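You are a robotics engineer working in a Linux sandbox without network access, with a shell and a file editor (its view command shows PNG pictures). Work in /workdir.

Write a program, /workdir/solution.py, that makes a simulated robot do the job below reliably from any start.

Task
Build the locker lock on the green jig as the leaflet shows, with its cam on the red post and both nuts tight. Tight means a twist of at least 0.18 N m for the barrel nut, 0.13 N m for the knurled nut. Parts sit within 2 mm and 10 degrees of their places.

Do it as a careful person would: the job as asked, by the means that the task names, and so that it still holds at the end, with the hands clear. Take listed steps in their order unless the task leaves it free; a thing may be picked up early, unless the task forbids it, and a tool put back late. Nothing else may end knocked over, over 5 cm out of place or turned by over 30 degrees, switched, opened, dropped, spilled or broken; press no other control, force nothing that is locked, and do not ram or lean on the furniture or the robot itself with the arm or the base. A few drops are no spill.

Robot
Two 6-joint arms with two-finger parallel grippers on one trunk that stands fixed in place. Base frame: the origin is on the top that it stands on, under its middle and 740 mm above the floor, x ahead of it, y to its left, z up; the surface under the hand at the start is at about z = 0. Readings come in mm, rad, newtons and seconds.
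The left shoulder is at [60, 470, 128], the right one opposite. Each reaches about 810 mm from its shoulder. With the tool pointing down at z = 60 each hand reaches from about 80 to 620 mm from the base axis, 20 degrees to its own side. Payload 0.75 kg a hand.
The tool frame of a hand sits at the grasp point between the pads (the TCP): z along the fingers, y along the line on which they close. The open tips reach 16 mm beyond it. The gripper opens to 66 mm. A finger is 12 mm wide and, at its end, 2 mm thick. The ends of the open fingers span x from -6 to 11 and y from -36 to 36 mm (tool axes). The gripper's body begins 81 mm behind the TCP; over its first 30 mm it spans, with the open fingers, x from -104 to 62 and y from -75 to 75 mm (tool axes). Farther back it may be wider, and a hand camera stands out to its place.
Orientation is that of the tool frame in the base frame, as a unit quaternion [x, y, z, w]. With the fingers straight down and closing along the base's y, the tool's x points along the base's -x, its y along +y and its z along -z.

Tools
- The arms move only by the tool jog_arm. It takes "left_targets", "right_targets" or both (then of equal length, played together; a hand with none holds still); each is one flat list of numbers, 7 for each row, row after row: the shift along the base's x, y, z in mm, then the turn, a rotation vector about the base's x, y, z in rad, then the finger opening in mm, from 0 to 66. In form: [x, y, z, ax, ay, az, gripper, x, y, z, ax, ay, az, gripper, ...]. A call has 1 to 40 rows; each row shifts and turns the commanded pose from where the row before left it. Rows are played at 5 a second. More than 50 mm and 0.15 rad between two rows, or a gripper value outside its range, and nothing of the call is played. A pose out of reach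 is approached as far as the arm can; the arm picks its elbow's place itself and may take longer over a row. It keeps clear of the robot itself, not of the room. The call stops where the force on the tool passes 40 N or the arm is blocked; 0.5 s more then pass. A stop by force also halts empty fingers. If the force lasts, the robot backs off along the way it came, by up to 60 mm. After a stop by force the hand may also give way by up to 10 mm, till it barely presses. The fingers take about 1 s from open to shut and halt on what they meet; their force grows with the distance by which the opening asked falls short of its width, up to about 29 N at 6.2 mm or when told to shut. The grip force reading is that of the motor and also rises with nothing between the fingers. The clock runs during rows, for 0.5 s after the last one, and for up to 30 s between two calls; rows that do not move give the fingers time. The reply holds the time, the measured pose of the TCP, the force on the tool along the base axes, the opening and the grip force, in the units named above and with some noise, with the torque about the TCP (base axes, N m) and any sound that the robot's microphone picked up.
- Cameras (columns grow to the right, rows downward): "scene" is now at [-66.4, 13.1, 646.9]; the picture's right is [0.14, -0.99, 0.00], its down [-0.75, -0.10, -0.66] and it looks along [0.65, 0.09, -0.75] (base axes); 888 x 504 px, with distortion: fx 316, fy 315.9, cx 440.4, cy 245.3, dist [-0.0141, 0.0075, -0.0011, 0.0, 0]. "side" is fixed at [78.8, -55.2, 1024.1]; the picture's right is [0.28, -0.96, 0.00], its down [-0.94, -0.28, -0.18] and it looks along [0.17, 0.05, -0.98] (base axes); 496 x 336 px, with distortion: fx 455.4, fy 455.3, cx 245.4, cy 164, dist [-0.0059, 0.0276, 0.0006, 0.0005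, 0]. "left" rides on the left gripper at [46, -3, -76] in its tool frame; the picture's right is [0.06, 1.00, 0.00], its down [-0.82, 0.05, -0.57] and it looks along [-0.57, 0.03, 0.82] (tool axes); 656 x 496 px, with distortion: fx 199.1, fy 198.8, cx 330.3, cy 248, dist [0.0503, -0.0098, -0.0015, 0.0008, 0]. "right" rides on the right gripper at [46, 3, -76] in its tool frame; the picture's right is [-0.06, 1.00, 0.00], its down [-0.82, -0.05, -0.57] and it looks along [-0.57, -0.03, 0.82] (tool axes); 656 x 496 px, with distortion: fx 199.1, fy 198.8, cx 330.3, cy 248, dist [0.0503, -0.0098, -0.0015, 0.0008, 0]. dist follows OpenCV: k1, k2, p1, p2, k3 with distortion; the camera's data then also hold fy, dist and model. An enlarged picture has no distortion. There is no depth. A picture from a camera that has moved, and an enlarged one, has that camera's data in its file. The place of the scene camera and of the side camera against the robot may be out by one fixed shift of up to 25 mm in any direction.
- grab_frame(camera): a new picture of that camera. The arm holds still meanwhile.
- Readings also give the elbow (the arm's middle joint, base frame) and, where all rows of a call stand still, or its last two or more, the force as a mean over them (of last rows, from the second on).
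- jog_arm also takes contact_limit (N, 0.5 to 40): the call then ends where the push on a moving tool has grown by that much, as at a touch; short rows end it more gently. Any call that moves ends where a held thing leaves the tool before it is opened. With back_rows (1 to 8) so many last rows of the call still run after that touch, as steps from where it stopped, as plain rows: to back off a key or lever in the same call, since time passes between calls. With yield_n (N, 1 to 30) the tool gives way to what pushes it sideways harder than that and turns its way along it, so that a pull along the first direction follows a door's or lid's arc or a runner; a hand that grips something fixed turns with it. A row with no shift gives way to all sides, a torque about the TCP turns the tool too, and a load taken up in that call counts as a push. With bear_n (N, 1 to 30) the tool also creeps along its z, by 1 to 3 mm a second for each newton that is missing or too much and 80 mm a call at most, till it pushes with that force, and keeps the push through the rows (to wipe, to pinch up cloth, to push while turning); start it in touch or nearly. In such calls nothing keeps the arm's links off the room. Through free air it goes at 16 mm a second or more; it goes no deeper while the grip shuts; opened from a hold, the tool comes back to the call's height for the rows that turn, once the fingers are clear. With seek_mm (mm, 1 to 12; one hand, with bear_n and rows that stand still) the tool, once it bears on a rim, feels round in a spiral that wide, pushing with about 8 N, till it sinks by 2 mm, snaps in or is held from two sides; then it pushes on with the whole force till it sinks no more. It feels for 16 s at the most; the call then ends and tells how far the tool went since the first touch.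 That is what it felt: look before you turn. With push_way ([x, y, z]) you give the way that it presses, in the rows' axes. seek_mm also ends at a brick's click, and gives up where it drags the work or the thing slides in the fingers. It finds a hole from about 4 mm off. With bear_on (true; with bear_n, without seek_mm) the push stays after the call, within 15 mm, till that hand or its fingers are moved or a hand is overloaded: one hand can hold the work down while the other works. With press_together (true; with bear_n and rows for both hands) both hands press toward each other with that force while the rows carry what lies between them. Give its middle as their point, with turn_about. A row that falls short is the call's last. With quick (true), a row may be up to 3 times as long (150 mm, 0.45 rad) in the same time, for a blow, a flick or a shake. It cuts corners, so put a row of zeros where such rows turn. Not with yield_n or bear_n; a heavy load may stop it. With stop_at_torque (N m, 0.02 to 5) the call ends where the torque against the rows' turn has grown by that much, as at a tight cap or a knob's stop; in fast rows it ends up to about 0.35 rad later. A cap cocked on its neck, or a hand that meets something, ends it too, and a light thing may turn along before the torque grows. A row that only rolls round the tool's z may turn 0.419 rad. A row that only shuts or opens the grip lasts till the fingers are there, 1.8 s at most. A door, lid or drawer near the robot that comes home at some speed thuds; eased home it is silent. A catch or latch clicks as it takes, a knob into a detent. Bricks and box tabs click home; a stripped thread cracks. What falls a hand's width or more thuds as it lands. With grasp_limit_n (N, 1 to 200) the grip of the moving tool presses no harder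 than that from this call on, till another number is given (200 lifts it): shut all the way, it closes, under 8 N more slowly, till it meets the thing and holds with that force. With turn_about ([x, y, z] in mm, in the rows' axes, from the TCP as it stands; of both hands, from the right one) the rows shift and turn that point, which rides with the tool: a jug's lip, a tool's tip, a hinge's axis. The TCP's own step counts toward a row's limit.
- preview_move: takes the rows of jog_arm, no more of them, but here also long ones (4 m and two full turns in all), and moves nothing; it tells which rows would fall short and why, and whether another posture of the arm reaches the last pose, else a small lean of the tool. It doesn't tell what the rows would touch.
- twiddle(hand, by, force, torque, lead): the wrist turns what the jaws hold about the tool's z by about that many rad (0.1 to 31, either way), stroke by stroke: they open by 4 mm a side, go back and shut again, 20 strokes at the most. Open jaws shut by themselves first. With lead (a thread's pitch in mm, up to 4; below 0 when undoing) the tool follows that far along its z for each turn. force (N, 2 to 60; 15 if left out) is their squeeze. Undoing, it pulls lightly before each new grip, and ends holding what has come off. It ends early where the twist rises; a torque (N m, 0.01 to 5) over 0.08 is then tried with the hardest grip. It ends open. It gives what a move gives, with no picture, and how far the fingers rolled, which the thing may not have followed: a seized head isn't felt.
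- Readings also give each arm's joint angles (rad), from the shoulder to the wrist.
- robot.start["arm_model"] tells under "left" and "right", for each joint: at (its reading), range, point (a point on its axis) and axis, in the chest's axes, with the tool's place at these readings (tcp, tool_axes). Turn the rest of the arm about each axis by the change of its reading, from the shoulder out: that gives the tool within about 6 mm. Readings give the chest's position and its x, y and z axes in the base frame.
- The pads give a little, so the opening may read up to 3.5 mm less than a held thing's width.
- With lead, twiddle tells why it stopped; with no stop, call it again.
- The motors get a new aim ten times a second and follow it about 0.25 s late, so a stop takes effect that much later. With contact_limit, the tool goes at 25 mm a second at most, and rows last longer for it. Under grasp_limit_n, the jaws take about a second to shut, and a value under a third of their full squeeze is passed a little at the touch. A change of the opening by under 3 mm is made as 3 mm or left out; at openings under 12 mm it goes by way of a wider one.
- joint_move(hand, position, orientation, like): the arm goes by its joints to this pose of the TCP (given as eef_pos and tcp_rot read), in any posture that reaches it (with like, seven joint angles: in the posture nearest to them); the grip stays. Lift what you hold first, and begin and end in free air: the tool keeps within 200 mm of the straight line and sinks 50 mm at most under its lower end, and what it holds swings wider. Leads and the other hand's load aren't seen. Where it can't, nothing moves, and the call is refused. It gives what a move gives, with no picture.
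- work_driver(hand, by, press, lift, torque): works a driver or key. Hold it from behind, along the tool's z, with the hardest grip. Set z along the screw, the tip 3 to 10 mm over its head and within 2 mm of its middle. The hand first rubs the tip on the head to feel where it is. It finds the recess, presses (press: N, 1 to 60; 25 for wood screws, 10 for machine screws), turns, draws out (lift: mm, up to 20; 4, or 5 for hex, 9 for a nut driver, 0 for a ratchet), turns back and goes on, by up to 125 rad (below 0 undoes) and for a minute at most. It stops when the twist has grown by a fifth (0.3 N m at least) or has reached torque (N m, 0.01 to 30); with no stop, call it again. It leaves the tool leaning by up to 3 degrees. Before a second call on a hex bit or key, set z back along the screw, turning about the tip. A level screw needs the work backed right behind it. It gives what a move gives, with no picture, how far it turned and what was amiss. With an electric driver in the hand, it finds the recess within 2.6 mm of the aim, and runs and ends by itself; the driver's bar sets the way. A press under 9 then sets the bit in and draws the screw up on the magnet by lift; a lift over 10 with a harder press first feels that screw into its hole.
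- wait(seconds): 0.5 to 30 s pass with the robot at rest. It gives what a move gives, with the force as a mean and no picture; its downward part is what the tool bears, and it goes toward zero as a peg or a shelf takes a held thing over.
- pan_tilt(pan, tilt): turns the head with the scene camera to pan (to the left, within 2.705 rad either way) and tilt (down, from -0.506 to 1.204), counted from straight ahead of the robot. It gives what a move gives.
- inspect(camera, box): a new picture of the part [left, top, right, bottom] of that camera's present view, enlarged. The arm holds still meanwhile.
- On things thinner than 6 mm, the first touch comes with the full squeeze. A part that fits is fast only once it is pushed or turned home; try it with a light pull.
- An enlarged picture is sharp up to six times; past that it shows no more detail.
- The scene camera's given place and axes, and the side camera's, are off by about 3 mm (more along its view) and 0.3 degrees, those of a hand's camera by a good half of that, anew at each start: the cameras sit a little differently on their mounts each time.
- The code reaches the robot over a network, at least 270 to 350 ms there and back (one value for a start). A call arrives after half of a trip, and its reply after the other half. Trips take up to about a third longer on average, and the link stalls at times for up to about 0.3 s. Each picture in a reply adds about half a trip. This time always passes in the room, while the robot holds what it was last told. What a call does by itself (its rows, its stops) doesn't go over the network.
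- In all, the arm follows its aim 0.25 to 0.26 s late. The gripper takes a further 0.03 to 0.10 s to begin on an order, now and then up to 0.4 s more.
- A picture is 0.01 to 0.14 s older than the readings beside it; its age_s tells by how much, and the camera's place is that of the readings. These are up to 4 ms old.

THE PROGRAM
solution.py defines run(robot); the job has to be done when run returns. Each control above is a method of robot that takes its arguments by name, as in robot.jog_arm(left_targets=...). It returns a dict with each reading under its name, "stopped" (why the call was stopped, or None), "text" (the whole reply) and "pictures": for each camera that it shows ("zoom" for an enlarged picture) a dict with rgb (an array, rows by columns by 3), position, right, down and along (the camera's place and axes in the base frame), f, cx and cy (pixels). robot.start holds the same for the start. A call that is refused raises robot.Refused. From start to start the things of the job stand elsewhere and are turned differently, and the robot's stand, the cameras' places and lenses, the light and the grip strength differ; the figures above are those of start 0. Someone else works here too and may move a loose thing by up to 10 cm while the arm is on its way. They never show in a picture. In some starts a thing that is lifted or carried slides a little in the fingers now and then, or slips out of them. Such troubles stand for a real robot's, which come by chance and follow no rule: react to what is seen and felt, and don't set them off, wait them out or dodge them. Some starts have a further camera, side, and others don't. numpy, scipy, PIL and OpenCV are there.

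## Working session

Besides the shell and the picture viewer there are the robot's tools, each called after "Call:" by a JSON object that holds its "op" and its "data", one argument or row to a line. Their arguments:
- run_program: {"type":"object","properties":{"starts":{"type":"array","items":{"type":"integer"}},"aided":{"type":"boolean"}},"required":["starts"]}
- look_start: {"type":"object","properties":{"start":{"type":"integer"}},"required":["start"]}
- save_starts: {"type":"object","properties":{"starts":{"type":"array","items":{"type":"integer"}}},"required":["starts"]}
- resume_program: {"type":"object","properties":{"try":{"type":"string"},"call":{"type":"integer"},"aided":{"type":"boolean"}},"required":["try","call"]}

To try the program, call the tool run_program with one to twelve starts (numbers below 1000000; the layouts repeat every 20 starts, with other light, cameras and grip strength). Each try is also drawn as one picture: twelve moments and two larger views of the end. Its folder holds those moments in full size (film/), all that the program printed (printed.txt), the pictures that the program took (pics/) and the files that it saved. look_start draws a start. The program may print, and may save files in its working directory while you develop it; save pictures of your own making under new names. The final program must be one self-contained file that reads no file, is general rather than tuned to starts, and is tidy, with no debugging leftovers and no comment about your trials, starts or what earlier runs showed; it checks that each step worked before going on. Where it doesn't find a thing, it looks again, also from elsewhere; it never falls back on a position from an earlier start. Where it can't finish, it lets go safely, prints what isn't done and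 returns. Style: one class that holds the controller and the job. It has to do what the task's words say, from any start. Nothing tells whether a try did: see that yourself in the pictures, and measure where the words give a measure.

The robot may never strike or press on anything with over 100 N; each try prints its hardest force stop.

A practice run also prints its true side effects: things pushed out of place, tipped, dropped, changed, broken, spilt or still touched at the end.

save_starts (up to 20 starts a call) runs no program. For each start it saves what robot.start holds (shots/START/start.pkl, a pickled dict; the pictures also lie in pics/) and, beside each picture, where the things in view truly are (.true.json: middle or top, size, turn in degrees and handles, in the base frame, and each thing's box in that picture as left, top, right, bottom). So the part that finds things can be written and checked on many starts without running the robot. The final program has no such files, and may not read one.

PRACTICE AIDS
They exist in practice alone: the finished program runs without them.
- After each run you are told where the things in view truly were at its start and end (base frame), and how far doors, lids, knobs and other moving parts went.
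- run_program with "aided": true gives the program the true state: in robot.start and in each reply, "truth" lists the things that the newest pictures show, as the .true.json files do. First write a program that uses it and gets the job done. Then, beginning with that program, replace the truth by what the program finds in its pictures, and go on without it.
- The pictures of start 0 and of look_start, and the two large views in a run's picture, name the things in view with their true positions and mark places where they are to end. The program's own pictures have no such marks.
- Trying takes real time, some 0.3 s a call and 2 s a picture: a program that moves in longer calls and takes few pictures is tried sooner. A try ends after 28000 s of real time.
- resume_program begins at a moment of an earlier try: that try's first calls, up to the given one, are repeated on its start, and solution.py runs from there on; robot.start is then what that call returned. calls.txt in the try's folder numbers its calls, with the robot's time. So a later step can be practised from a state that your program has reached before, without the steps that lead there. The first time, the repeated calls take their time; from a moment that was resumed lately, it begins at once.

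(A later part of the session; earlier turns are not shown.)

```bash
cd /workdir && sed -n 420,930p solution.py
```

```text
# ---------------------------------------------------------------- pictures

def grain_of(image):
    steps = norm(image[::3, 2::3] - image[::3, :-2:3])
    return max(float(np.quantile(np.r_[steps[steps > 0], 0], 0.4)), 0.8)


def make_view(picture):
    """A picture with its camera, smoothed a little."""
    frame = np.eye(4)
    axes = np.array([picture["right"], picture["down"], picture["along"]]).T
    frame[:3, :3] = Rotation.from_matrix(axes).as_matrix()
    frame[:3, 3] = picture["position"]
    image = cv2.GaussianBlur(np.asarray(picture["rgb"], np.float32), (0, 0), 0.7)
    return Record(image=image, frame=frame, f=picture["f"], centre=np.array([picture["cx"], picture["cy"]]),
                  size=np.array(image.shape[1::-1]), grain=grain_of(image), maps={})


def project(view, points):
    local = apply(inv(view.frame), points)
    return view.centre + view.f * local[..., :2] / np.maximum(local[..., 2:], 1.0)


def ray(view, pixels):
    flat = (np.asarray(pixels, float) - view.centre) / view.f
    return np.concatenate([flat, np.ones_like(flat[..., :1])], -1) @ view.frame[:3, :3].T


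def on_level(view, pixels, height):
    """Where the pixels' rays meet a level plane."""
    rays, eye = ray(view, pixels), view.frame[:3, 3]
    return eye + rays * (height - eye[2]) / rays[..., 2:]


def colours(view, pixels):
    grid = np.asarray(pixels, np.float32)
    flat = cv2.remap(view.image, grid.reshape(len(grid), -1, 2), None, cv2.INTER_LINEAR,
                     borderMode=cv2.BORDER_REPLICATE)
    return flat.reshape(*grid.shape[:-1], 3)


def sketch(view, model, frame, screens=(), margin=3):
    """The model's edges as the view shows them. Screens are (model, pose) that may stand in front."""
    eye = view.frame[:3, 3]
    local, directions, weights = edges(model, apply(inv(frame), eye))
    points = apply(frame, local)
    pixels = project(view, points)
    keep = ((pixels > margin) & (pixels < view.size - 1 - margin)).all(1)
    for screen, place in screens:
        back = inv(place)
        keep &= ~hidden(screen, apply(back, points), apply(back, eye), getattr(screen, "halo", -0.3))
    along = project(view, points + 0.01 * directions @ frame[:3, :3].T) - pixels
    across = unit(along)[:, ::-1] * [1, -1]
    return Record(local=local[keep], points=points[keep], pixels=pixels[keep], across=across[keep],
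                  weights=weights[keep], share=weights[keep].sum() / max(weights.sum(), 1e-9))


def edge_candidates(view, drawn, reach, most=4):
    """Offsets and strengths (0 to 1) of the sharp picture edges that run beside each drawn point."""
    offsets = np.arange(-reach - 5, reach + 6)
    along = drawn.across[:, ::-1] * [1, -1]
    grid = (drawn.pixels[:, None, None] + offsets[:, None, None] * drawn.across[:, None, None]
            + np.array([-2.4, -1.2, 0, 1.2, 2.4])[:, None] * along[:, None, None])
    patch = colours(view, grid)
    profile = patch.mean(2)
    slope = norm(profile[:, 2:] - profile[:, :-2])
    askew = norm(patch[:, 5:-5, 4] - patch[:, 5:-5, 0]) / 2.4
    middle, before, after = slope[:, 4:-4], slope[:, 3:-5], slope[:, 5:-3]
    sharp = np.maximum(middle - np.maximum(np.minimum(slope[:, :-8], slope[:, 8:]), 1.5 * askew), 0)
    sharp = np.where((middle > before) & (middle >= after), sharp, 0) / view.grain
    places = offsets[5:-5] + 0.5 * (after - before) / np.maximum(2 * middle - before - after, 1e-6)
    best = np.argsort(-sharp, axis=1)[:, :most]
    sharp = np.take_along_axis(sharp, best, 1)
    places = np.clip(np.take_along_axis(places, best, 1), -reach - 1, reach + 1)
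    return places, 0.7 * sharp ** 2 / (sharp ** 2 + 2.0) + 0.3 * sharp / (sharp + 8.0)


def pixel_rates(view, drawn, origin):
    """How fast each drawn point crosses its edge as the model moves and turns about the origin."""
    local = apply(inv(view.frame), drawn.points)
    depth = local[:, 2:]
    inward = -(drawn.across * local[:, :2]).sum(1, keepdims=True) / depth
    shift = (view.f / depth * np.hstack([drawn.across, inward])) @ view.frame[:3, :3].T
    return np.hstack([shift, np.cross(drawn.points - origin, shift)])


def fit(view, model, frame, spread, screens=(), reaches=(8, 3, 2), least=0.3):
    """Moves the model onto the picture's edges.

    spread tells how far off the pose may be, along and about each axis. The result holds the pose and a
    score: the share of the edges in view that were found. It is cut if under the least share is in view,
    or if the edges of some direction are mostly missing.
    """
    anchor, prior = frame, np.diag(1 / np.square(spread))
    for reach in reaches:
        drawn = sketch(view, model, frame, screens)
        if len(drawn.points) < 12:
            return Record(pose=frame, score=0.0)
        places, strengths = edge_candidates(view, drawn, reach)
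        rates = pixel_rates(view, drawn, frame[:3, 3])
        pull, step = prior @ gap(frame, anchor), np.zeros(6)
        for width in np.geomspace(0.5 * reach, max(0.6, 0.12 * reach), 8):
            likely = strengths * np.exp(-0.5 * ((places - (rates @ step)[:, None]) / width) ** 2)
            shares = likely / (0.15 + likely.sum(1, keepdims=True)) * strengths * drawn.weights[:, None]
            shares /= (1.0 + width) ** 2
            firmness = rates.T * shares.sum(1) @ rates + prior
            step = np.linalg.solve(firmness, rates.T @ (shares * places).sum(1) + pull)
        frame = moved(frame, step)
    found = (strengths * np.exp(-0.5 * (places - (rates @ step)[:, None]) ** 2)).max(1)
    score = np.average(found, weights=drawn.weights)
    facing = drawn.weights * (heading(np.arange(12) * np.pi / 12)[:, :2] @ drawn.across.T) ** 2
    weakest = ((facing @ found + score) / (facing.sum(1) + 1)).min()
    return Record(pose=frame, score=min(score, 1.4 * weakest) * min(1, drawn.share / least))


def edge_maps(view, shrink):
    """For eight directions, how near a sharp edge is to each pixel of the shrunken picture."""
    if shrink not in view.maps:
        small = cv2.resize(view.image, None, fx=1 / shrink, fy=1 / shrink, interpolation=cv2.INTER_AREA)
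        small = small - cv2.GaussianBlur(small, (0, 0), 2.0) * 0.8
        dx, dy = cv2.Sobel(small, -1, 1, 0, scale=0.25), cv2.Sobel(small, -1, 0, 1, scale=0.25)
        xx, yy, xy = (dx * dx).sum(2), (dy * dy).sum(2), (dx * dy).sum(2)
        power, angle = np.hypot(xx - yy, 2 * xy), 0.5 * np.arctan2(2 * xy, xx - yy)
        columns, rows = np.meshgrid(*(np.arange(n, dtype=np.float32) for n in power.shape[::-1]))
        crest = np.ones(power.shape, bool)
        for side in (-1.2, 1.2):
            beside = cv2.remap(power, columns + side * np.cos(angle), rows + side * np.sin(angle), cv2.INTER_LINEAR)
            crest &= power >= beside
        sharp = np.sqrt(power) / view.grain
        strength = crest * (0.7 * sharp ** 2 / (sharp ** 2 + 6.0) + 0.3 * sharp / (sharp + 12.0))
        maps = [strength * np.maximum(np.cos(2 * (angle - k * np.pi / 8)), 0) ** 2 for k in range(8)]
        view.maps[shrink] = [cv2.GaussianBlur(cv2.dilate(m, np.ones((3, 3))), (0, 0), 0.8) for m in maps]
    return view.maps[shrink]


def slide(view, model, frame, radius, screens=(), shrink=2, most=2):
    """The best (score, pose) that come of sliding the model across the view by up to radius mm."""
    drawn = sketch(view, model, frame, screens, margin=-40)
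    if len(drawn.points) < 12:
        return []
    maps = edge_maps(view, shrink)
    middle = drawn.points.mean(0)
    depth = apply(inv(view.frame), middle)[2]
    span = int(radius * view.f / depth / shrink) + 1
    every = max(1, len(drawn.points) // 110)
    cells = np.round((drawn.pixels[::every] + 0.5) / shrink - 0.5).astype(int) - span
    kinds = np.round(np.arctan2(drawn.across[::every, 1], drawn.across[::every, 0]) * 8 / np.pi).astype(int) % 8
    weights = (drawn.weights[::every] / drawn.weights[::every].sum()).tolist()
    side = 2 * span + 1
    total = np.zeros((side, side), np.float32)
    for (left, top), kind, weight in zip(cells.tolist(), kinds, weights):
        piece = maps[kind][max(top, 0):max(top + side, 0), max(left, 0):max(left + side, 0)]
        row, column = max(-top, 0), max(-left, 0)
        if piece.size:
            total[row:row + piece.shape[0], column:column + piece.shape[1]] += weight * piece
    results = []
    for _ in range(most):
        _, score, _, cell = cv2.minMaxLoc(total)
        cv2.circle(total, cell, 4, 0, -1)
        shift = view.frame[:3, :2] @ (np.array(cell) - span) * shrink * depth / view.f
        results.append((score, pose(shift) @ frame))
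    return results


def best(fits):
    return max(fits, key=lambda found: found.score)


def search(view, model, guesses, radius, spread, screens=(), shrink=2, tries=4, least=0.3, judge=lambda frame: 1.0):
    """The best fit that starts from any of the guessed poses, each slid by up to radius mm.

    judge tells how likely a pose is (0 to 1), whatever the picture shows.
    """
    starts = [start for guess in guesses for start in slide(view, model, guess, radius, screens, shrink)]
    starts = sorted(starts, key=lambda start: -start[0])[:12 * tries]
    starts = sorted(starts, key=lambda start: -start[0] * judge(start[1]))[:tries]
    fits = [fit(view, model, frame, spread, screens, (4 * shrink, 4, 2), least) for _, frame in starts]
    return best([Record(pose=guesses[0], score=0.0)]
                + [Record(pose=found.pose, score=found.score * judge(found.pose)) for found in fits])


def recognise(view, part, place, radius, screens, heights=(0,), unsure=6.0):
    """The best fit of the part near the place, level or not. Its height is unsure by so many mm."""
    def judge(frame):
        """Doubts a pose that is sunk into other things, mostly hidden, or that shows a flat part as a mere line."""
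        drawn = sketch(view, part.model, frame, screens)
        variety = np.linalg.eigvalsh(drawn.across.T * drawn.weights @ drawn.across)[0] / (drawn.weights.sum() + 1)
        flat = part.model.height < 5
        sunk = max(-distance(screens, apply(frame, part.points)).min() - 3, 0)
        return np.sqrt(np.clip((drawn.share / 0.7, variety / 0.22 if flat else 1), 0, 1).prod()) / (1 + (sunk / 6) ** 2)

    def attempt(attitudes, rises, lean, shrink):
        guesses = [pose(apply(place - attitude, part.middle) + up * UP) @ attitude
                   for attitude in attitudes for up in rises]
        spread = (9, 9, unsure, lean, lean, 0.15)
        found = search(view, part.model, guesses, radius, spread, screens, shrink, 4 * shrink, judge=judge)
        found = best(fit(view, part.model, found.pose @ turn, spread, screens, (5, 3, 2)) for turn in part.level[:12])
        return Record(pose=found.pose, score=found.score * judge(found.pose))

    result = attempt(part.level, heights, 0.003, 2)
    if result.score < 0.8:
        askew = attempt([place] + [result.pose @ attitude for attitude in part.askew],
                        heights if part.size > 25 else (0,), 0.15, 3)
        result = askew if askew.score > result.score + 0.05 and tilt_of(askew.pose) > 0.06 else result
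    if part.flips and result.pose[:3, 2] @ (place[:3, 2] + 0.8 * UP) < 0:
        result.pose = result.pose @ part.flip
    return result


def top_view(views, low, high):
    """Pictures from one eye, redrawn as if it looked straight down, with a pixel for each mm of table."""
    eye, size = views[0].frame[:3, 3], np.subtract(high, low).astype(int)
    top = Record(image=np.zeros((*size[::-1], 3), np.float32), frame=pose(eye, (np.pi, 0, 0)), f=eye[2],
                 centre=np.array([eye[0] - low[0], high[1] - eye[1]]), size=size, maps={})
    ground = on_level(top, np.stack(np.meshgrid(*map(np.arange, size)), -1), 0)
    for view in views:
        pixels = project(view, ground)
        inside = ((pixels >= 0) & (pixels <= view.size - 1)).all(-1)
        top.image[inside] = colours(view, pixels)[inside]
    top.seen, top.grain = top.image.any(-1), grain_of(top.image)
    top.table = np.median(tints(top.image[top.seen], 0), 0)
    return top


def tints(image, table):
    """Colours apart from their brightness: the logarithms of red and blue over green, less the table's.

    The lack of red in a deep blue counts only so far, as it changes with the glare.
    """
    logs = np.log(image + 6)
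    return np.maximum(logs[..., ::2] - logs[..., 1:2] - table, (-0.6, -np.inf))


def likeness(seen, tint):
    """How like the tint (0 to 1) the seen ones are, allowing for paler and deeper shades."""
    tint = np.array(tint)
    nearest = np.clip(seen @ tint / (tint @ tint), 0.5, 1.5)[..., None] * tint
    return np.exp(-0.5 * (norm(seen - nearest) / (0.06 + 0.08 * norm(tint))) ** 2)


def tint_match(view, part, place, table):
    """How like the part's tint (0 to 1) a good share of the view is where the rim of its first prism would be.

    Plain metal may also glare white.
    """
    solid, *rest = part.model.prisms
    points, walls, _ = trace(solid.shape, 1.0)
    spots = points - 1.2 * walls + solid.high / 2 * UP
    seen = ~hidden(Record(prisms=rest), spots, apply(inv(place), view.frame[:3, 3]), 0)
    shown = colours(view, project(view, apply(place, spots)))
    like = np.maximum(likeness(tints(shown, table), part.tint), part.plain * (shown.min(-1) > 215))
    return np.quantile(np.r_[like[seen], 0], 0.7)


def open_ground(top, covers, grounds):
    """Where the top view shows neither a thing that covers the table nor an edge of one that parts lie on."""
    mask = cv2.erode(top.seen.astype(np.uint8), np.ones((7, 7)))
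    for model, frame in covers:
        hull = cv2.convexHull(project(top, apply(frame, model.points)).clip(-9000, 9000).astype(np.int32))
        cv2.fillConvexPoly(mask, hull, 0)
        cv2.polylines(mask, [hull], True, 0, 7)
    for model, frame in grounds:
        for pixel in sketch(top, model, frame).pixels.round().astype(int).tolist():
            cv2.circle(mask, pixel, 4, 0, -1)
    return mask


def peaks(promise, count, apart):
    """The pixels of the highest peaks with their heights."""
    for _ in range(count):
        _, height, _, pixel = cv2.minMaxLoc(promise)
        cv2.circle(promise, pixel, apart, 0, -1)
        yield pixel, height


def promise_of(top, tint, mask):
    """How much each place looks like a small thing of the tint: edges of all directions beside that colour."""
    logs = np.log(top.image + 30)
    dx, dy = cv2.Sobel(logs, -1, 1, 0, scale=0.25), cv2.Sobel(logs, -1, 0, 1, scale=0.25)
    power = (dx * dx + dy * dy).sum(2)
    shown = tints(cv2.GaussianBlur(top.image, (0, 0), 0.8), top.table)
    like = (likeness(shown, tint) * (1 - 0.8 * likeness(shown, WOOD) ** 2)).astype(np.float32)
    weight = mask * cv2.dilate(cv2.blur(like, (2, 2)), np.ones((3, 3))) * power / (power + 0.03) ** 2
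    xx, yy, xy = (cv2.GaussianBlur(weight * (a * b).sum(2), (0, 0), 9) for a, b in ((dx, dx), (dy, dy), (dx, dy)))
    return xx + yy - np.hypot(xx - yy, 2 * xy)


# ---------------------------------------------------------------- arms

JOINTS = [0, 1, 3, 4, 5, 6]
WAIST, SHOULDER, ELBOW, FOREARM, WRIST, ROLL = range(6)
# How far the command must run ahead of each joint before its friction lets it move.
FRICTION = np.array([2.4, 18.3, 8.5, 5.5, 4.5, 3.5]) / 1000


def make_chain(start, hand):
    """The arm's joints as the robot describes them."""
    model, chest = start["arm_model"][hand], np.array(start["chest position"])
    turn = Rotation.from_matrix(np.transpose(model["tool_axes"])).as_rotvec()
    return Record(zero=np.array(model["at"])[JOINTS], limits=np.array(model["range"])[JOINTS],
                  points=np.array(model["point"])[JOINTS] + chest, axes=unit(np.array(model["axis"])[JOINTS]),
                  tool=pose(model["tcp"] + chest, turn))


def forward(chain, joints, tip=np.eye(4)):
    """The pose of a frame that rides with the tool, and how fast each joint moves it."""
    frame, points, axes = np.eye(4), [], []
    for point, axis, angle in zip(chain.points, chain.axes, joints - chain.zero):
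        points.append(apply(frame, point))
        axes.append(frame[:3, :3] @ axis)
        turn = pose(turn=axis * angle)
        turn[:3, 3] = point - turn[:3, :3] @ point
        frame = frame @ turn
    frame = frame @ chain.tool @ tip
    return frame, np.hstack([np.cross(axes, frame[:3, 3] - points), axes]).T


def inverse(chain, target, joints):
    """The joint angles near the given ones that put the tool at the target, or as near as they can."""
    for _ in range(25):
        frame, rates = forward(chain, joints)
        step = np.linalg.lstsq(rates, gap(frame, target), rcond=1e-5)[0]
        joints = joints + step / max(1, np.abs(step).max() / 0.4)
        if np.abs(step).max() < 1e-4:
            break
    return joints


# ---------------------------------------------------------------- the job

HOVER = 42  # how far back from a grip the hand looks and waits
STUD = 63.1  # the height of the lock's top
ABOVE = 73  # the height at which a part is brought over the lock
SEATED = 1.4  # how far from its seat a part that sits right may seem
PADS = 3.5  # how much less than a held part's width the opening may read
ROLL_FRICTION = 0.05  # the wrist's own share of a torque reading, in N m
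TURN_WEIGHT = np.repeat([1, 60], 3)  # makes one measure, in mm, of a shift and a turn


class LockBuilder:
    """Controls both arms and builds the lock.

    Poses are in the jig's frame unless said otherwise. A step that goes wrong raises RuntimeError.
    """

    def __init__(self, robot):
        self.robot = robot
        self.cameras = {name: make_view(picture) for name, picture in robot.start["pictures"].items()}
        self.head, self.scene_base = self.cameras["scene"].frame, np.eye(4)
        self.arms = [self.make_arm(hand) for hand in ("left", "right")]
        self.room, self.stand, self.leaflets, self.boards, self.stands = [], [], [], [], []
        self.lying, self.fitted = {}, []
        self.fitter, self.upset, self.tried, self.mistaken = None, False, [], []
        self.read(robot.start)
        for arm in self.arms:
            arm.command = arm.reading
            arm.mount = arm.given_mount = inv(arm.reading) @ self.cameras[arm.hand].frame

    def make_arm(self, hand):
        return Record(hand=hand, side=1 if hand == "left" else -1, chain=make_chain(self.robot.start, hand),
                      base=np.eye(4), offsets=np.zeros(6), bias=np.zeros(6), opening=66.0,
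                      sightings=[], tips=[], table=np.zeros(2), part=None, grip=np.eye(4), parked=False)

    # ------------------------------------------------------------ moving

    def read(self, reply):
        for arm in self.arms:
            turn = Rotation.from_quat(reply[arm.hand + "_tcp_rot"]).as_rotvec()
            arm.reading = pose(reply[arm.hand + "_eef_pos"], turn)
            joints = np.array(reply[arm.hand + "_joint angles"])[JOINTS]
            frame, rates = forward(arm.chain, joints)
            trust = rates.T / np.repeat([0.06, 0.0008], 3) ** 2
            arm.joints = joints + np.linalg.solve(trust @ rates + np.eye(6) / 0.0006 ** 2,
                                                  trust @ gap(frame, arm.reading))
            arm.width, arm.force = reply[arm.hand + "_grip_width"], reply[arm.hand + "_force"]
        return reply

    def tool(self, arm, joints=None):
        """Where the tool truly is at the present readings, or at the given ones."""
        return arm.base @ forward(arm.chain, (arm.joints if joints is None else joints) + arm.offsets)[0]

    def rates(self, arm, tip):
        rates = forward(arm.chain, arm.joints + arm.offsets, tip)[1]
        return np.kron(np.eye(2), arm.base[:3, :3]) @ rates

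    def solve(self, arm, target):
        """The readings at which the tool truly is at the target, or None if it is out of reach."""
        chain, target = arm.chain, inv(arm.base) @ target
        before, after = chain.tool[:3, 3] - chain.points[WAIST], target[:3, 3] - chain.points[WAIST]
        swing = np.arctan2(np.cross(before, after) @ chain.axes[WAIST], before[:2] @ after[:2])
        joints = np.array([chain.zero[WAIST] + swing, 0.3, 1.6, 0, 1.2, 0])
        joints[ROLL] = arm.side * yaw_of(inv(target) @ forward(chain, joints)[0])
        joints = inverse(chain, target, joints)
        missed = norm(gap(forward(chain, joints)[0], target))
        joints = wrap(joints - arm.offsets)
        inside = (joints > chain.limits[:, 0] + 0.06) & (joints < chain.limits[:, 1] - 0.06)
        return joints if missed < 0.01 and inside.all() and joints[ELBOW] > 0.3 and joints[WRIST] > 0.2 else None

    def jog(self, arm, steps, **options):
        """Plays steps of the commanded pose and keeps track of it."""
        rows = [value for step in steps for value in (*step.tolist(), arm.opening)]
        reply = self.read(self.robot.jog_arm(**{arm.hand + "_targets": rows}, **options))
        stopped = reply["stopped"] or ("out of reach" if "out of reach" in reply["text"] else "")
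        arm.parked = False
        for step in steps:
            arm.command = moved(arm.command, step)
        if stopped:
            arm.command = forward(arm.chain, self.aim(arm, arm.joints))[0]
        if arm.part and ("left the tool" in stopped or arm.width < arm.part.width - PADS):
            part, arm.part = arm.part, None
            raise RuntimeError(f"the {part.name} slipped out of the fingers")
        if stopped and "torque grew" not in stopped:
            raise RuntimeError(f"the {arm.hand} arm did not get there: {stopped}")
        return reply

    def play(self, arm, aims, **options):
        """Sends the arm through these commanded joint angles."""
        steps, command = [], arm.command
        for aim in aims:
            step = gap(command, forward(arm.chain, aim)[0])
            count = int(max(norm(step[:3]) / 48, norm(step[3:]) / 0.145)) + 1
            for _ in range(count):
                steps.append(np.r_[(step[:3] / count).round(1), (step[3:] / count).round(3)])
                command = moved(command, steps[-1])
        for first in range(0, len(steps), 40):
            self.jog(arm, steps[first:first + 40], **options)

    def roll(self, arm, angle, pace=0.4, **options):
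        """Rolls the tool about its own axis."""
        count = min(int(abs(angle) / pace) + 1, 40)
        step = np.r_[0, 0, 0, arm.command[:3, 2] * angle / count].round(4)
        return self.jog(arm, [step] * count, **options)

    def reset_command(self, arm):
        """Gives the arm, in free air, a command that is known: the one that keeps it where it is."""
        aim = self.aim(arm, arm.joints)
        arm.command = forward(arm.chain, aim)[0]
        self.read(self.robot.joint_move(hand=arm.hand, position=arm.command[:3, 3].tolist(),
                                        orientation=Rotation.from_matrix(arm.command[:3, :3]).as_quat().tolist(),
                                        like=np.insert(aim, 2, 0).tolist()))

    def aim(self, arm, joints, change=0):
        """The command that, against sag and friction, brings the joints there by this change or holds them."""
        wrist = apply(forward(arm.chain, joints)[0], (0, 0, -200)) - arm.chain.points[SHOULDER]
        sag = np.array([0, norm(wrist[:2]) * 4.7e-5, 0.0095, 0, 0, 0])
        return joints - sag + arm.bias + np.sign(change) * FRICTION

    def learn(self, arm, goal, gain):
        """Corrects the commands by how far the joints have come to rest from their goal."""
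        arm.bias = np.clip(arm.bias + gain * np.clip(goal - arm.joints, -0.006, 0.006), -0.02, 0.02)

    def route(self, arm, goals, pace):
        """Joint angles along straight lines through the postures, at most pace mm apart."""
        if any(goal is None for goal in goals):
            raise RuntimeError(f"a pose is out of the {arm.hand} arm's reach")
        path = []
        for start, end in zip([arm.joints, *goals], goals):
            first, last = forward(arm.chain, start)[0], forward(arm.chain, end)[0]
            turn = np.abs(end - start)[[WAIST, FOREARM, ROLL]].sum()
            count = int(max(norm((last - first)[:3, 3]) / pace, turn / 0.12, norm((last - first)[:3, 2]) / 0.06)) + 1
            for share in np.arange(1, count + 1) / count:
                joints = start + share * (end - start)
                frame = forward(arm.chain, joints)[0]
                frame[:3, 3] = first[:3, 3] + share * (last - first)[:3, 3]
                path.append(inverse(arm.chain, frame, joints))
        return path

    def follow(self, arm, path):
        ways, aims = np.zeros(6), []
        for before, joints in zip([arm.joints, *path], path):
            ways = np.clip(ways + joints - before, -0.003, 0.003)
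            aims.append(self.aim(arm, joints, np.fix(ways / 0.002)))
        self.play(arm, aims + aims[-1:] * 2)
        self.learn(arm, path[-1], 0.1)

    def glide(self, arm, *targets, pace=20):
        """Moves the tool along straight lines through the poses."""
        self.follow(arm, self.route(arm, [self.solve(arm, target) for target in targets], pace))

    def correction(self, arm, target, tip, slack=0.25):
        """The change of as few joints as will do that brings the tip frame to the target."""
        error, rates = gap(self.tool(arm) @ tip, target), self.rates(arm, tip)
        if norm(error * TURN_WEIGHT) > 45:
            raise RuntimeError(f"the {arm.hand} hand is far from where it should be")
        change = np.linalg.solve(rates, error)
        rest = [joint for joint in (ELBOW, FOREARM) if abs(change[joint]) < 0.016]
        used = [WAIST, SHOULDER, WRIST, ROLL]
        instead = np.linalg.solve(rates[[0, 1, 2, 5]][:, used], rates[[0, 1, 2, 5]][:, rest] @ change[rest])
        if np.abs(instead).max() < 0.045:
            change[used] += instead
            change[rest] = 0
        effects = np.abs(change) * np.maximum(norm(rates[:3].T), 30) * (1, 0.5, 1, 1, 1, 1)
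        return np.where(effects > slack, change, 0)

    def steer(self, arm, target, tip=np.eye(4), slack=0.5):
        """Nudges the joints in free air till the tip frame, which rides with the tool, is at the target."""
        for attempt in range(8):
            error = gap(self.tool(arm) @ tip, target)
            if max(norm(error[:2]), abs(error[2]) / 1.5, 25 * norm(error[3:])) < slack * (1 + attempt / 10):
                break
            change = self.correction(arm, target, tip)
            goal = arm.joints + change
            self.play(arm, [self.aim(arm, goal, change)])
            self.learn(arm, goal, 0.15)

    def sink(self, arm, target, tip=np.eye(4)):
        """Lowers the tip frame in small steps to the target, or till something bears it."""
        stalls = 0
        while (height := (self.tool(arm) @ tip - target)[2, 3]) > 0.5 and stalls < 2:
            step = min(height + 0.3, 2.0 + stalls)
            change = self.correction(arm, rise(height - step) @ target, tip)
```

```bash
cd /workdir && sed -n 930,1400p solution.py
```

```text
            change = self.correction(arm, rise(height - step) @ target, tip)
            self.play(arm, [self.aim(arm, arm.joints + change, change)])
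            stalls = (stalls + 1) * ((self.tool(arm) @ tip - target)[2, 3] > height - 0.35) + 2 * (arm.force[2] > 15)

    def set_jaws(self, arm, opening, **options):
        arm.opening = float(np.clip(opening, 0, 66))
        self.play(arm, [self.aim(arm, arm.joints)] * (4 if opening else 7), **options)

    # ------------------------------------------------------------ keeping clear

    def loose(self, but=None):
        return [(part.model, self.lying[part.name]) for part in PARTS if part.name in self.lying and part is not but]

    def lock(self, but=None):
        return [(JIG, np.eye(4))] + [thing for part, thing in zip(PARTS, self.fitted) if part is not but]

    def obstacles(self, but=None):
        return self.room + self.stand + self.leaflets + self.boards + self.stands + self.lock() + self.loose(but)

    def shoulder(self, arm):
        return apply(arm.base, arm.chain.points[SHOULDER])

    def crowding(self, arm, postures, points=((0, 0, -60),), room=5.0):
        """How near the arm comes to things in these postures: a cost, and the least distance to spare.

        The points, in the tool frame, stand for the fingers and what they hold, and should have that much room.
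        """
        shoulder, tips, links, own = self.shoulder(arm), [], [], []
        for joints in postures:
            tool = self.tool(arm, joints)
            hand, wrist = apply(tool, HAND_POINTS), apply(tool, (0, 0, -200))
            out = unit((wrist - shoulder) * (1, 1, 0))
            upper = np.sin(joints[SHOULDER]) * out + np.cos(joints[SHOULDER]) * UP
            elbow = shoulder + 300 * upper - 20 * out
            corners = elbow + np.outer((-50, 50), np.cross(UP, out))
            tips.append(apply(tool, points))
            links.append(np.vstack([hand, corners, np.linspace(wrist, elbow, 8)[:6]]))
            own.append(norm(hand - shoulder - np.outer(((hand - shoulder) @ upper).clip(0, 300), upper)) - 50)
        things = self.obstacles()
        tips = distance(things, np.array(tips))
        links = np.hstack([distance(things, np.array(links)) - np.r_[[6] * (len(HAND_POINTS) + 2), [45] * 6], own])
        costs = (np.maximum(room - tips, 0) ** 2).sum(1) / room ** 2 + np.maximum(15 - links.min(1), 0) ** 2 / 40
        return costs.max(), min(tips.min(), links.min())

    def permitted(self, arm, postures):
        """Whether the robot, which keeps well off its own body, lets the arm take these postures."""
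        hands = np.array([apply(self.tool(arm, joints), [*HAND_POINTS, UP]) for joints in postures])
        if distance(self.stand, hands).min() > 70:
            return True
        vias = [self.via(arm, joints, 110, (280, 280)) for joints in (arm.joints, postures[0])]
        far = np.abs(postures[0] - arm.joints).max() > 0.2 and all(via is not None for via in vias)
        lead = np.linspace(*vias, 4) if far else []
        postures = [*lead, *postures[::len(postures) // 30 + 1]]
        frames = [arm.command] + [forward(arm.chain, joints)[0] for joints in postures]
        rows = [value for pair in zip(frames, frames[1:]) for value in (*gap(*pair).tolist(), arm.opening)]
        text = self.robot.preview_move(**{arm.hand + "_targets": rows})["text"]
        return not any(f"row {row}: the arm would meet the robot" in text for row in range(len(lead) + 1, len(frames)))

    def reachable(self, arm, target):
        joints = self.solve(arm, target)
        return joints is not None and self.crowding(arm, [joints])[1] > -2 and self.permitted(arm, [joints])

    def via(self, arm, joints, height, radii):
        """A posture near this one with the tool straight down, at least that high, and between the radii."""
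        shoulder, place = self.shoulder(arm) * (1, 1, 0), self.tool(arm, joints)[:3, 3]
        out = place * (1, 1, 0) - shoulder
        place = shoulder + unit(out) * np.clip(norm(out), *radii) + max(place[2], height) * UP
        result = self.solve(arm, pose(place, (0, 0, np.arctan2(out[1], out[0]))) @ DOWN)
        return None if result is None else np.r_[result[:ROLL], joints[ROLL]]

    def travel(self, arm, target):
        """Takes the tool to the target on the lowest clear way: straight, or on an arc about the waist."""
        if arm.parked:
            self.reset_command(arm)
        goal, points = self.solve(arm, target), finger_points(max(arm.opening, arm.width))[::3]
        if arm.part:
            points = np.vstack([points, apply(arm.grip, arm.part.points)])
        ways = []
        for height, radii in ((0, None), (65, (230, 560)), (110, (280, 550)), (110, (280, 330)), (170, (280, 520)),
                              (170, (280, 330))):
            vias = [self.via(arm, joints, height, radii) for joints in (arm.joints, goal)] if radii else []
            if all(via is not None for via in vias):
                path = self.route(arm, [*(np.linspace(*vias, 5) if vias else ()), goal], 30)
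                cost, spare = self.crowding(arm, path, points, 12.0)
                ways.append((cost + 30 * (not self.permitted(arm, path)), spare, path))
                if ways[-1][0] <= self.crowding(arm, [arm.joints, goal], points, 12.0)[0] + 0.05:
                    break
        cost, spare, path = min(ways, key=lambda way: way[0])
        if spare < min(self.crowding(arm, [arm.joints], points)[1], 0) - 8:
            raise RuntimeError(f"the {arm.hand} arm has no clear way")
        self.follow(arm, path)

    def park(self, *arms):
        for arm in arms:
            if not arm.parked:
                self.travel(arm, arm.base @ pose((345, 470 * arm.side, 175)) @ DOWN)
                arm.parked = True

    def make_way(self, arm):
        self.park(*(other for other in self.arms if other is not arm))

    # ------------------------------------------------------------ seeing

    def view(self, arm, points):
        """An enlarged picture of the points, from the arm's hand camera or, with no arm, the scene camera."""
        camera = arm.hand if arm else "scene"
        whole = self.cameras[camera]
        whole.frame = self.tool(arm) @ arm.mount if arm else self.scene_base @ self.head
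        pixels = np.clip(project(whole, points), 0, whole.size)
        half = whole.size / 2 * max((np.ptp(pixels, axis=0) / whole.size).max(), 1 / 4 if arm else 1 / 6)
        middle = np.clip((pixels.min(0) + pixels.max(0)) / 2, half, whole.size - half)
        box = np.r_[middle - half, middle + half].round(2).tolist()
        view = make_view(self.robot.inspect(camera=camera, box=box)["pictures"]["zoom"])
        view.frame = whole.frame
        return view

    def overview(self, arm, low, high):
        """A top view of the table between two corners, made of four enlarged pictures."""
        xs, ys = np.linspace(low, high, 3).T
        return top_view([self.view(arm, [(x, y, 0) for x in xs[i:i + 2] for y in ys[j:j + 2]])
                         for i in (1, 0) for j in (0, 1)], low, high)

    def screens(self, arm, but=None):
        """What may stand between a camera and the thing that it looks for."""
        things = self.lock(but) + self.loose(but)
        if arm:
            things += [(FINGERS[side], self.tool(arm) @ pose((0, side * arm.width / 2, 0))) for side in (-1, 1)]
        return things

    def turn_head(self, pan, tilt):
        self.read(self.robot.pan_tilt(pan=pan, tilt=tilt))
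        self.head = make_view(self.robot.grab_frame(camera="scene")["pictures"]["scene"]).frame

    def find_jig(self):
        """Finds the jig by its red post, and makes its frame the one that counts."""
        for pan, tilt in ((0, 1.1), (0.45, 1.0), (-0.45, 1.0)):
            self.turn_head(pan, tilt)
            top = self.overview(None, (0, -400), (600, 400))
            red = likeness(tints(top.image, top.table), RED) * top.seen
            for pixel, _ in peaks(cv2.GaussianBlur(red, (0, 0), 5), 12, 25):
                post = on_level(top, pixel, 35)
                guesses = [pose(post) @ spin(turn * DEG) @ pose((-48, 0, -35)) for turn in range(0, 360, 6)]
                found = search(self.view(None, around(post, 110)), JIG, guesses, 25, (20, 20, 20, 1e-4, 1e-4, 0.1),
                               shrink=4)
                if found.score > 0.45:
                    self.scene_base = inv(found.pose)
                    for arm in self.arms:
                        arm.base = rise(found.pose[2, 3]) @ self.scene_base
                    return
        raise RuntimeError("the jig is nowhere to be seen")

    def furnish(self):
        """Places the robot's stand and the bounds of the bench: its top, its sides, and the stock at its back."""
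        left, right = (self.shoulder(arm) * (1, 1, 0) for arm in self.arms)
        base = pose((left + right) / 2, (0, 0, np.arctan2(right[0] - left[0], left[1] - right[1]))) @ pose((-60, 0, 0))
        self.stand = [(model, base @ frame) for model, frame in STAND]
        self.room = [(BLOCK, np.eye(4)), (BLOCK, pose((1295, 0, 135))),
                     (BLOCK, pose((0, max(left[1] + 125, 605), 0), (np.pi / 2, 0, 0))),
                     (BLOCK, pose((0, min(right[1] - 175, -655), 0), (-np.pi / 2, 0, 0)))]

    def find_leaflet(self):
        view = self.view(None, [(x, y, z) for x, z in ((90, 0), (330, 270)) for y in (-340, 340)])
        guesses = [pose((x, y, 0), (0, 0, turn * DEG)) @ LEAFLET_LEAN
                   for x in (130, 170, 210) for y in (-80, 0, 80) for turn in range(-18, 19, 3)]
        found = search(view, LEAFLET, guesses, 60, (20, 20, 10, 0.01, 0.02, 0.05), shrink=3, tries=10)
        self.leaflets = [(LEAFLET, found.pose)] if found.score > 0.45 else []

    def find_boards(self, top):
        self.boards, fits = [], []
        wood = likeness(tints(top.image, top.table), WOOD) * open_ground(top, self.leaflets + self.stand, [])
        for pixel, _ in peaks(cv2.GaussianBlur(wood.astype(np.float32), (0, 0), 30), 3, 130):
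            middle = on_level(top, pixel, 10) * (1, 1, 0)
            fits.append(search(top, BOARD, [pose(middle, (0, 0, turn * DEG)) for turn in range(0, 180, 3)], 60,
                               (9, 9, 0.1, 1e-4, 1e-4, 0.1)))
        for found in sorted(fits, key=lambda found: -found.score):
            if found.score > 0.45 and distance(self.boards + self.lock(), found.pose[:3, 3]) > 45:
                self.boards.append((BOARD, found.pose))

    def sight_jig(self, arm):
        view, fingers = self.view(arm, around((5, 0, 10), 95)), self.screens(arm)[1:]
        spread = (15, 15, 15, 0.1, 0.1, 0.1)
        found = search(view, JIG, [spin(turn * DEG) for turn in range(-12, 13, 4)], 45, spread, fingers, shrink=4)
        found = fit(view, JIG, found.pose, spread, fingers, (12, 6, 3, 2))
        if found.score > 0.42:
            arm.sightings.append((arm.joints, inv(view.frame) @ found.pose))
            tips = search(view, FINGERTIPS, [self.tool(arm)], 8, (3, 3, 3, 1e-4, 1e-4, 1e-4))
            if tips.score > 0.65:
                arm.tips.append((inv(view.frame) @ tips.pose)[:3, 3])
            arm.table = np.median(tints(view.image[::6, ::6], 0), (0, 1))
            self.adjust(arm)

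    def adjust(self, arm):
        """Finds the joints' offsets, the camera's mount and the arm's base from how it saw jig and fingers."""
        doubts = np.array([1e-5, 0.004, 0.004, 0.05, 0.05, 0.05, 2.5, 2.5, 2.5, 0.002, 0.002, 0.002])

        def misfit(values):
            arm.offsets, arm.mount = values[:6], moved(arm.given_mount, values[6:12])
            arm.base = pose((*values[12:14], 0), (0, 0, values[14]))
            errors = [gap(np.eye(4), self.tool(arm, joints) @ arm.mount @ seen) for joints, seen in arm.sightings]
            tips = apply(arm.mount, np.median(arm.tips, 0)) / (0.15, 0.15, 0.25) if arm.tips else []
            return np.r_[(errors / np.repeat([0.2, 0.003], 3)).ravel(), tips, values[:12] / doubts]

        misfit(least_squares(misfit, np.r_[np.zeros(12), arm.base[:2, 3], yaw_of(arm.base)], method="lm").x)

    def calibrate(self, arm):
        """Looks at the jig from several postures to learn where the hand truly is."""
        self.make_way(arm)
        side, arm.sightings, arm.opening = arm.side, [], 66.0
        stations = [pose((0, 70 * side, 125)), pose((0, 0, 110), (-0.3 * side, 0.2, 0)), rise(90),
                    rise(85) @ spin(-1.4 * side), rise(90) @ spin(-2.6 * side)]
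        for station in stations + [pose((-20, 35 * side, 0)) @ station for station in stations]:
            if len(arm.sightings) < 5 and self.reachable(arm, station @ DOWN):
                self.travel(arm, station @ DOWN)
                self.sight_jig(arm)
        if len(arm.sightings) < 3:
            raise RuntimeError(f"the {arm.hand} hand's camera does not see the jig")

    def support(self, view, point):
        """Where the line of sight through the point meets the table or what stands on it."""
        spots = on_level(view, project(view, point), np.arange(60.5, -1, -1)[:, None])
        things = self.room[:1] + self.boards + self.stands + self.lock()
        return spots[np.argmax(distance(things, spots) < 0)] + UP / 2

    def settle(self, view, part, place):
        """The place, moved along the line of sight till the part rests on something."""
        points = apply(place, part.points)
        lowest = points[:, 2].min()
        foot = np.r_[points[points[:, 2] < lowest + 3, :2].mean(0), lowest]
        height = self.support(view, foot)[2]
        height += part.stand if abs(height - BOARD.height) < 1 else 0
        return pose(on_level(view, project(view, foot), height) - foot) @ place

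    def find_part(self, arm, top, part, least):
        """Looks closely at the places of the top view that look most like the part.

        A fit needs the least score; on the jig, where much is hidden, a little less. A place that has proved
        wrong before counts for less.
        """
        mask = open_ground(top, self.leaflets + self.stand + self.loose(), self.boards + self.lock())
        fits, highest, screens = [Record(score=0.0)], 0.0, self.screens(arm) + self.boards + self.leaflets
        for pixel, height in peaks(promise_of(top, part.tint, mask), 8, int(1.5 * part.size)):
            highest = max(highest, height)
            if height < 0.012 or (best(fits).score > 0.5 and (height < 0.4 * highest or len(fits) > 3)):
                break
            guess = self.settle(top, part, pose(on_level(top, pixel, 10) - part.middle))
            view = self.view(arm, around(apply(guess, part.middle), 2 * part.size + 10))
            found = recognise(view, part, guess, part.size + 4, screens, unsure=1.5)
            like = tint_match(view, part, found.pose, top.table)
            place, score = self.settle(view, part, found.pose), found.score * (0.5 + 0.5 * like)
            middle = apply(place, part.middle)
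            misses = sum(norm((middle - spot)[:2]) < 12 for spot in self.mistaken)
            enough = score > least + 0.04 * min(misses, 3) - 0.08 * (beyond(JIG.prisms[0].shape, middle) < 0)
            fits.append(Record(pose=place, score=score * enough * 0.7 ** misses))
        if best(fits).score:
            self.lying[part.name] = best(fits).pose

    def find_parts(self, arm, top, known=()):
        """Looks for the loose parts that are not placed, those of a plain colour last. Known ones must fit well."""
        for part in sorted(PARTS[len(self.fitted):], key=lambda part: (part.plain, -part.width)):
            if part.name not in self.lying:
                self.find_part(arm, top, part, 0.55 if part.name in known else 0.36)

    def survey(self):
        """Finds the loose things anew with the scene camera. Those that it cannot see keep their places."""
        self.park(*self.arms)
        known, self.lying = self.lying, {}
        self.find_leaflet()
        top = self.overview(None, (-330, -520), (300, 500))
        self.find_boards(top)
        self.find_parts(None, top, known)
        self.lying = known | self.lying

    def locate(self, part):
        """Makes sure that the part's place is known. What the scene camera misses, the hands look for."""
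        if part.name not in self.lying:
            self.survey()
        for arm in self.arms:
            stations = [(np.array([60, 45 * arm.side, 110]), 1.5)] + [
                (self.shoulder(arm) * (1, 1, 0) + radius * heading(-arm.side * swing) + 200 * UP, swing)
                for swing, radius in ((1.5, 290), (1.1, 440), (0.5, 300))]
            for place, swing in stations:
                station = pose(place, (0, 0, -arm.side * swing)) @ DOWN
                if part.name not in self.lying and self.reachable(arm, station):
                    self.make_way(arm)
                    arm.opening = 66.0
                    self.travel(arm, station)
                    self.find_parts(arm, self.overview(arm, place[:2] - 260, place[:2] + 260))
        if part.name not in self.lying:
            raise RuntimeError(f"the {part.name} is nowhere to be seen")

    # ------------------------------------------------------------ picking

    def look_for(self, arm, part):
        """Places the part anew by the hand camera, and with it the loose things close by."""
        place = self.lying.pop(part.name)
        middle = apply(place, part.middle)
        view = self.view(arm, around(middle, part.size + 24))
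        found = recognise(view, part, place, 18, self.screens(arm) + self.boards, heights=(-8, 0, 8))
        points = apply(found.pose, part.points)
        self.boards = [(BOARD, self.sight_board(arm, frame, points)) for _, frame in self.boards]
        if (found.score * (0.7 + 0.3 * tint_match(view, part, found.pose, arm.table)) < 0.4
                or not -8 < distance(self.obstacles(), points).min() < 14):
            self.mistaken.append(middle)
            raise RuntimeError(f"the {part.name} is not where it was")
        for other in PARTS:
            known = self.lying.get(other.name)
            if known is not None and distance([(other.model, known)], points).min() < 20:
                near = recognise(view, other, known, 6, self.screens(arm, other) + [(part.model, found.pose)], unsure=2)
                if near.score > 0.5 and norm(apply(near.pose - known, other.middle)) < 6:
                    self.lying[other.name] = near.pose
        self.lying[part.name] = found.pose

    def sight_board(self, arm, frame, points):
        """The board's pose, set right by the hand camera if the points lie low beside it."""
        if points[:, 2].min() < BOARD.height - 2 and distance([(BOARD, frame)], points).min() < 18:
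            view = self.view(arm, apply(frame, BOARD.points))
            found = search(view, BOARD, [frame], 7, (5, 5, 0.5, 0.002, 0.002, 0.03), self.screens(arm))
            if found.score > 0.45:
                return found.pose
        return frame

    def look_again(self, arm, part, place, radius, spread):
        """The best fit of the part close to the place, in a new picture of the hand camera."""
        view = self.view(arm, around(apply(place, part.middle), part.size + radius + 3))
        found = search(view, part.model, [place], radius, spread, self.screens(arm, part))
        if found.score < 0.55:
            found = best([found, recognise(view, part, place, radius + 3, self.screens(arm, part), (-4, 0, 4), 3.0)])
        return found

    def grasps(self, part, place):
        """The ways to grip the part, each with a cost that grows as it serves less well for fitting it."""
        rounds = np.arctan2(place[2, 1], place[2, 0]) * (tilt_of(place) > 0.06) + np.arange(24) * 15 * DEG
        turns = [(0, turn) for turn in (rounds if part.jaws is None else np.multiply(part.jaws, DEG))]
        if part.model is BARREL:
            turns += [(6, turn) for turn in rounds if abs(np.sin(turn)) > 0.7]
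        for (cost, turn), pitch in product(turns, (0, 15, 28, 40, 50, 58, 65, 72, 85, 100, 120, 140, 160)):
            cost += pitch / 4 + 10 * (pitch > (0 if part.pitch else 32)) + 8 * (pitch > 72)
            for signed in {pitch, -pitch}:
                grip = make_grip(part, turn, signed * DEG)
                lean = tilt_of(place @ inv(grip) @ DOWN) / DEG
                for extra, narrow in ((14, 0), (9, 1.5), (6, 4)) if lean < 52 else ():
                    yield Record(cost=cost + narrow + (lean / 30) ** 2, grip=grip, shift=np.zeros(3),
                                 openings=(part.width + extra, part.width))

    def clearings(self, part, place):
        """Shifts of the part, each with a cost that grows with what is in its way or would then hinder a grip."""
        things, points = self.obstacles(part), apply(place, part.points)
        foot = np.r_[apply(place, part.middle)[:2], points[:, 2].min()]
        funnel = np.vstack([around(foot + up * UP, part.width / 2 + out, 16)
                            for up, out in ((11, 10), (20, 16), (30, 20), (45, 28), (95, 85))])
        shifts = np.vstack([around((0, 0, 0), length, 16) for length in (20, 32)])
        swept = points + 2 * UP + shifts[:, None, None] * np.linspace(0.2, 1, 5)[:, None, None]
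        costs = (np.maximum(10 - distance(things, funnel + shifts[:, None]), 0).sum(1) / 15
                 + 3 * np.maximum(-distance(things, swept), 0).max((1, 2))
                 + sum(np.maximum(-shifts @ unit(tried.shift), 0) / 2 for tried in self.tried[-1:]))
        return sorted(zip(costs, shifts), key=lambda option: option[0])

    def drags(self, part, place):
        """The ways to move the part into the open with the fingertips: from behind, by its hole or by its top.

        From behind it may also be one finger of the open jaws, which gets into narrower gaps.
        """
        points, middle, clearings = apply(place, part.points), apply(place, part.middle), self.clearings(part, place)
        leans = [np.zeros(3), *(lean for angle in (0.35, 0.65, 0.9) for lean in around((0, 0, 0), angle))]
        for opening, side, count in ((0, 0, 25), (66, -34, 9), (66, 34, 9)):
            fingers = finger_points(opening)[::3]
            for (cost, shift), lean, quarter in product(clearings[:16], leans[:count], range(4)):
                turn = np.arctan2(-shift[0], shift[1]) + quarter * np.pi / 2
                tool = tips_at(middle - 2 * UP, lean, turn) @ pose((0, side, 0))
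                backs = np.outer(np.arange(4, part.size + 30, 1.5), -unit(shift))
                clear = distance([(part.model, place)], apply(tool, fingers) + backs[:, None] + UP).min(1) > 1.5
                yield Record(cost=cost + 6 * norm(lean) + 3 * (quarter % 2) + opening / 20, shift=shift,
                             openings=(opening,), grip=inv(pose(backs[np.argmax(clear)]) @ tool) @ place)
        hollow = part.model is BARREL and abs(place[2, 2]) > 0.6
        middle = apply(place, (0, 0, part.model.height * (place[2, 2] > 0))) if hollow else middle
        for spot in (middle, *around(middle, 0.35 * part.width, 6)):
            apart, aside = norm((points - spot)[:, :2]), norm(spot - middle)
            top = points[apart < apart.min() + 5, 2].max()
            spot = np.r_[spot[:2], max(top - 3 - 1.5 * (apart.min() > 5), points[:, 2].min() - 0.5)]
            for (cost, shift), lean, turn in product(clearings[:2], leans, np.arange(8) * np.pi / 4):
                cost += 8 * norm(lean) if apart.min() > 6 and not aside else 14 + 20 * norm(lean) + aside / 2
                yield Record(cost=cost, shift=shift, openings=(0,), grip=inv(tips_at(spot, lean, turn)) @ place)

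    def choose(self, part, ways, arms, most):
        """The best way of taking hold of the part, with its arm; None if the lack of room adds most to its cost."""
        place, plan = self.lying[part.name], None
        things = [thing for thing in self.obstacles(part) if distance([thing], place[:3, 3]) < 130]
        rest = distance(things, apply(place, part.points)).min()
        place = rise(-max(rest, -3) * (rest < 2.5)) @ place
        points = apply(place, part.points)
        floor = points[:, 2].min()

        def room(tools, fingers, lowest):
            """The fingers' distances from things. The floor is kept out by raising them to at least so high."""
            spots = np.array([apply(tool, fingers) for tool in tools])
            return distance(things, np.maximum(spots, (-np.inf, -np.inf, floor + lowest)))

        ways = sorted(ways(part, place), key=lambda way: way.cost)
        most += ways[0].cost if ways else 0
        for way in ways:
            if way.cost > most:
                break
            target = place @ inv(way.grip)
            fingers = finger_points(*way.openings)
            dig = floor - apply(target, fingers)[:, 2].min()
            cost = way.cost + 1.5 * max(dig + 1, 0)
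            if dig > 4.4 or cost > most or room([target], fingers[::7], 1).min() < 0.3:
                continue
            frames = [target, target @ rise(-HOVER), target @ rise(-20)]
            frames += [pose(share * way.shift) @ target for share in (0.5, 1) if way.shift.any()]
            cost += (np.maximum(1 - room(frames, fingers, 5) / 5, 0) ** 2).sum(1).max()
            for arm in arms if cost < most and room(frames, fingers, 1).min() > 0.3 else ():
                total = cost + self.effort(arm, frames, points, most - cost)
                if total < most:
                    most, plan = total, Record(**vars(way) | {"arm": arm, "cost": total})
        return plan

    def unseen(self, arm, tool, points):
        """The share of the points that the lock hides from the hand camera at that pose of the tool."""
        eye = (tool @ arm.mount)[:3, 3]
        return np.any([hidden(model, apply(inv(frame), points + UP), apply(inv(frame), eye), 0)
                       for model, frame in self.lock()], 0).mean()

    def lookout(self, part, plan):
        """The tool pose from which to look at the part: on the way to it or, if the lock hides it there, aside."""
        hover, points = plan.target @ rise(-HOVER), apply(self.lying[part.name], part.points)
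        if self.unseen(plan.arm, hover, points) < 0.5:
            return hover
        aside = [pose(shift) @ hover for shift in around(35 * UP, 75)]
        aside.sort(key=lambda frame: self.unseen(plan.arm, frame, points))
        return next((frame for frame in aside if self.reachable(plan.arm, frame)), hover)

    def effort(self, arm, frames, points, most):
        """What it costs the arm to work at the first tool pose and from the second, and to see the points."""
        radius = norm((apply(frames[0], (0, 0, -200)) - self.shoulder(arm))[:2])
        cost = max(radius - 500, 220 - radius, 0) / 25 + 0.5 * arm.parked + sum(
            6 for tried in self.tried if tried.arm is arm and norm(gap(tried.target, frames[0]) * TURN_WEIGHT) < 20)
        postures = [self.solve(arm, frame) if cost < most else None for frame in frames]
        if any(joints is None for joints in postures):
            return np.inf
        near = norm((self.tool(arm) - frames[1])[:3, 3]) < 40
        cost += 1.6 * abs(postures[0][ROLL] - arm.joints[ROLL]) if near else 0.4 * abs(postures[0][ROLL])
        if cost < most:
            crowding, spare = self.crowding(arm, postures)
            cost += crowding + 10 * max(-spare, 0) if spare > -2 else np.inf
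            cost += 20 * self.unseen(arm, frames[0] @ rise(-20), points) ** 2
        deeper = postures[0] + 0.15 * (postures[0] - postures[1])
        return cost if cost < most and self.permitted(arm, [postures[1], deeper]) else np.inf

    def plan_pick(self, part, arms):
        """The best grip on the part or, where there is too little room or grips keep failing, the best drag."""
        bearable = 46 + sum(3 if tried.shift.any() else -10 for tried in self.tried)
        plan = (self.choose(part, self.grasps, arms, bearable) or self.choose(part, self.drags, arms, 60)
                or self.choose(part, self.grasps, arms, 150))
        if not plan:
            self.mistaken.append(apply(self.lying.pop(part.name), part.middle))
            raise RuntimeError(f"there is no room to get at the {part.name}")
        plan.target = self.lying[part.name] @ inv(plan.grip)
        return plan

    def way_out(self, arm):
        """The shift to the side that frees the part just gripped from under what is above it; none on the lock."""
        shifts = [np.zeros(3), *(shift for length in (5, 11, 20) for shift in around((0, 0, 0), length))]
        ways = np.array([[shift / 2 + 3 * UP] + [shift + up * UP for up in range(3, 38, 2)] for shift in shifts])
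        points = apply(self.held(arm), arm.part.points)
        if norm(self.held(arm)[:2, 3]) < 10 or distance(self.obstacles(), points + ways[0, :, None]).min() > 0.7:
            return shifts[0]
        points = np.vstack([points, apply(self.tool(arm), finger_points(arm.width)[::3])])
        rubs = np.maximum(1 - distance(self.obstacles(), points + ways[:, :, None]), 0).sum((1, 2))
        return shifts[np.argmin(rubs + 0.05 * norm(shifts))]
```

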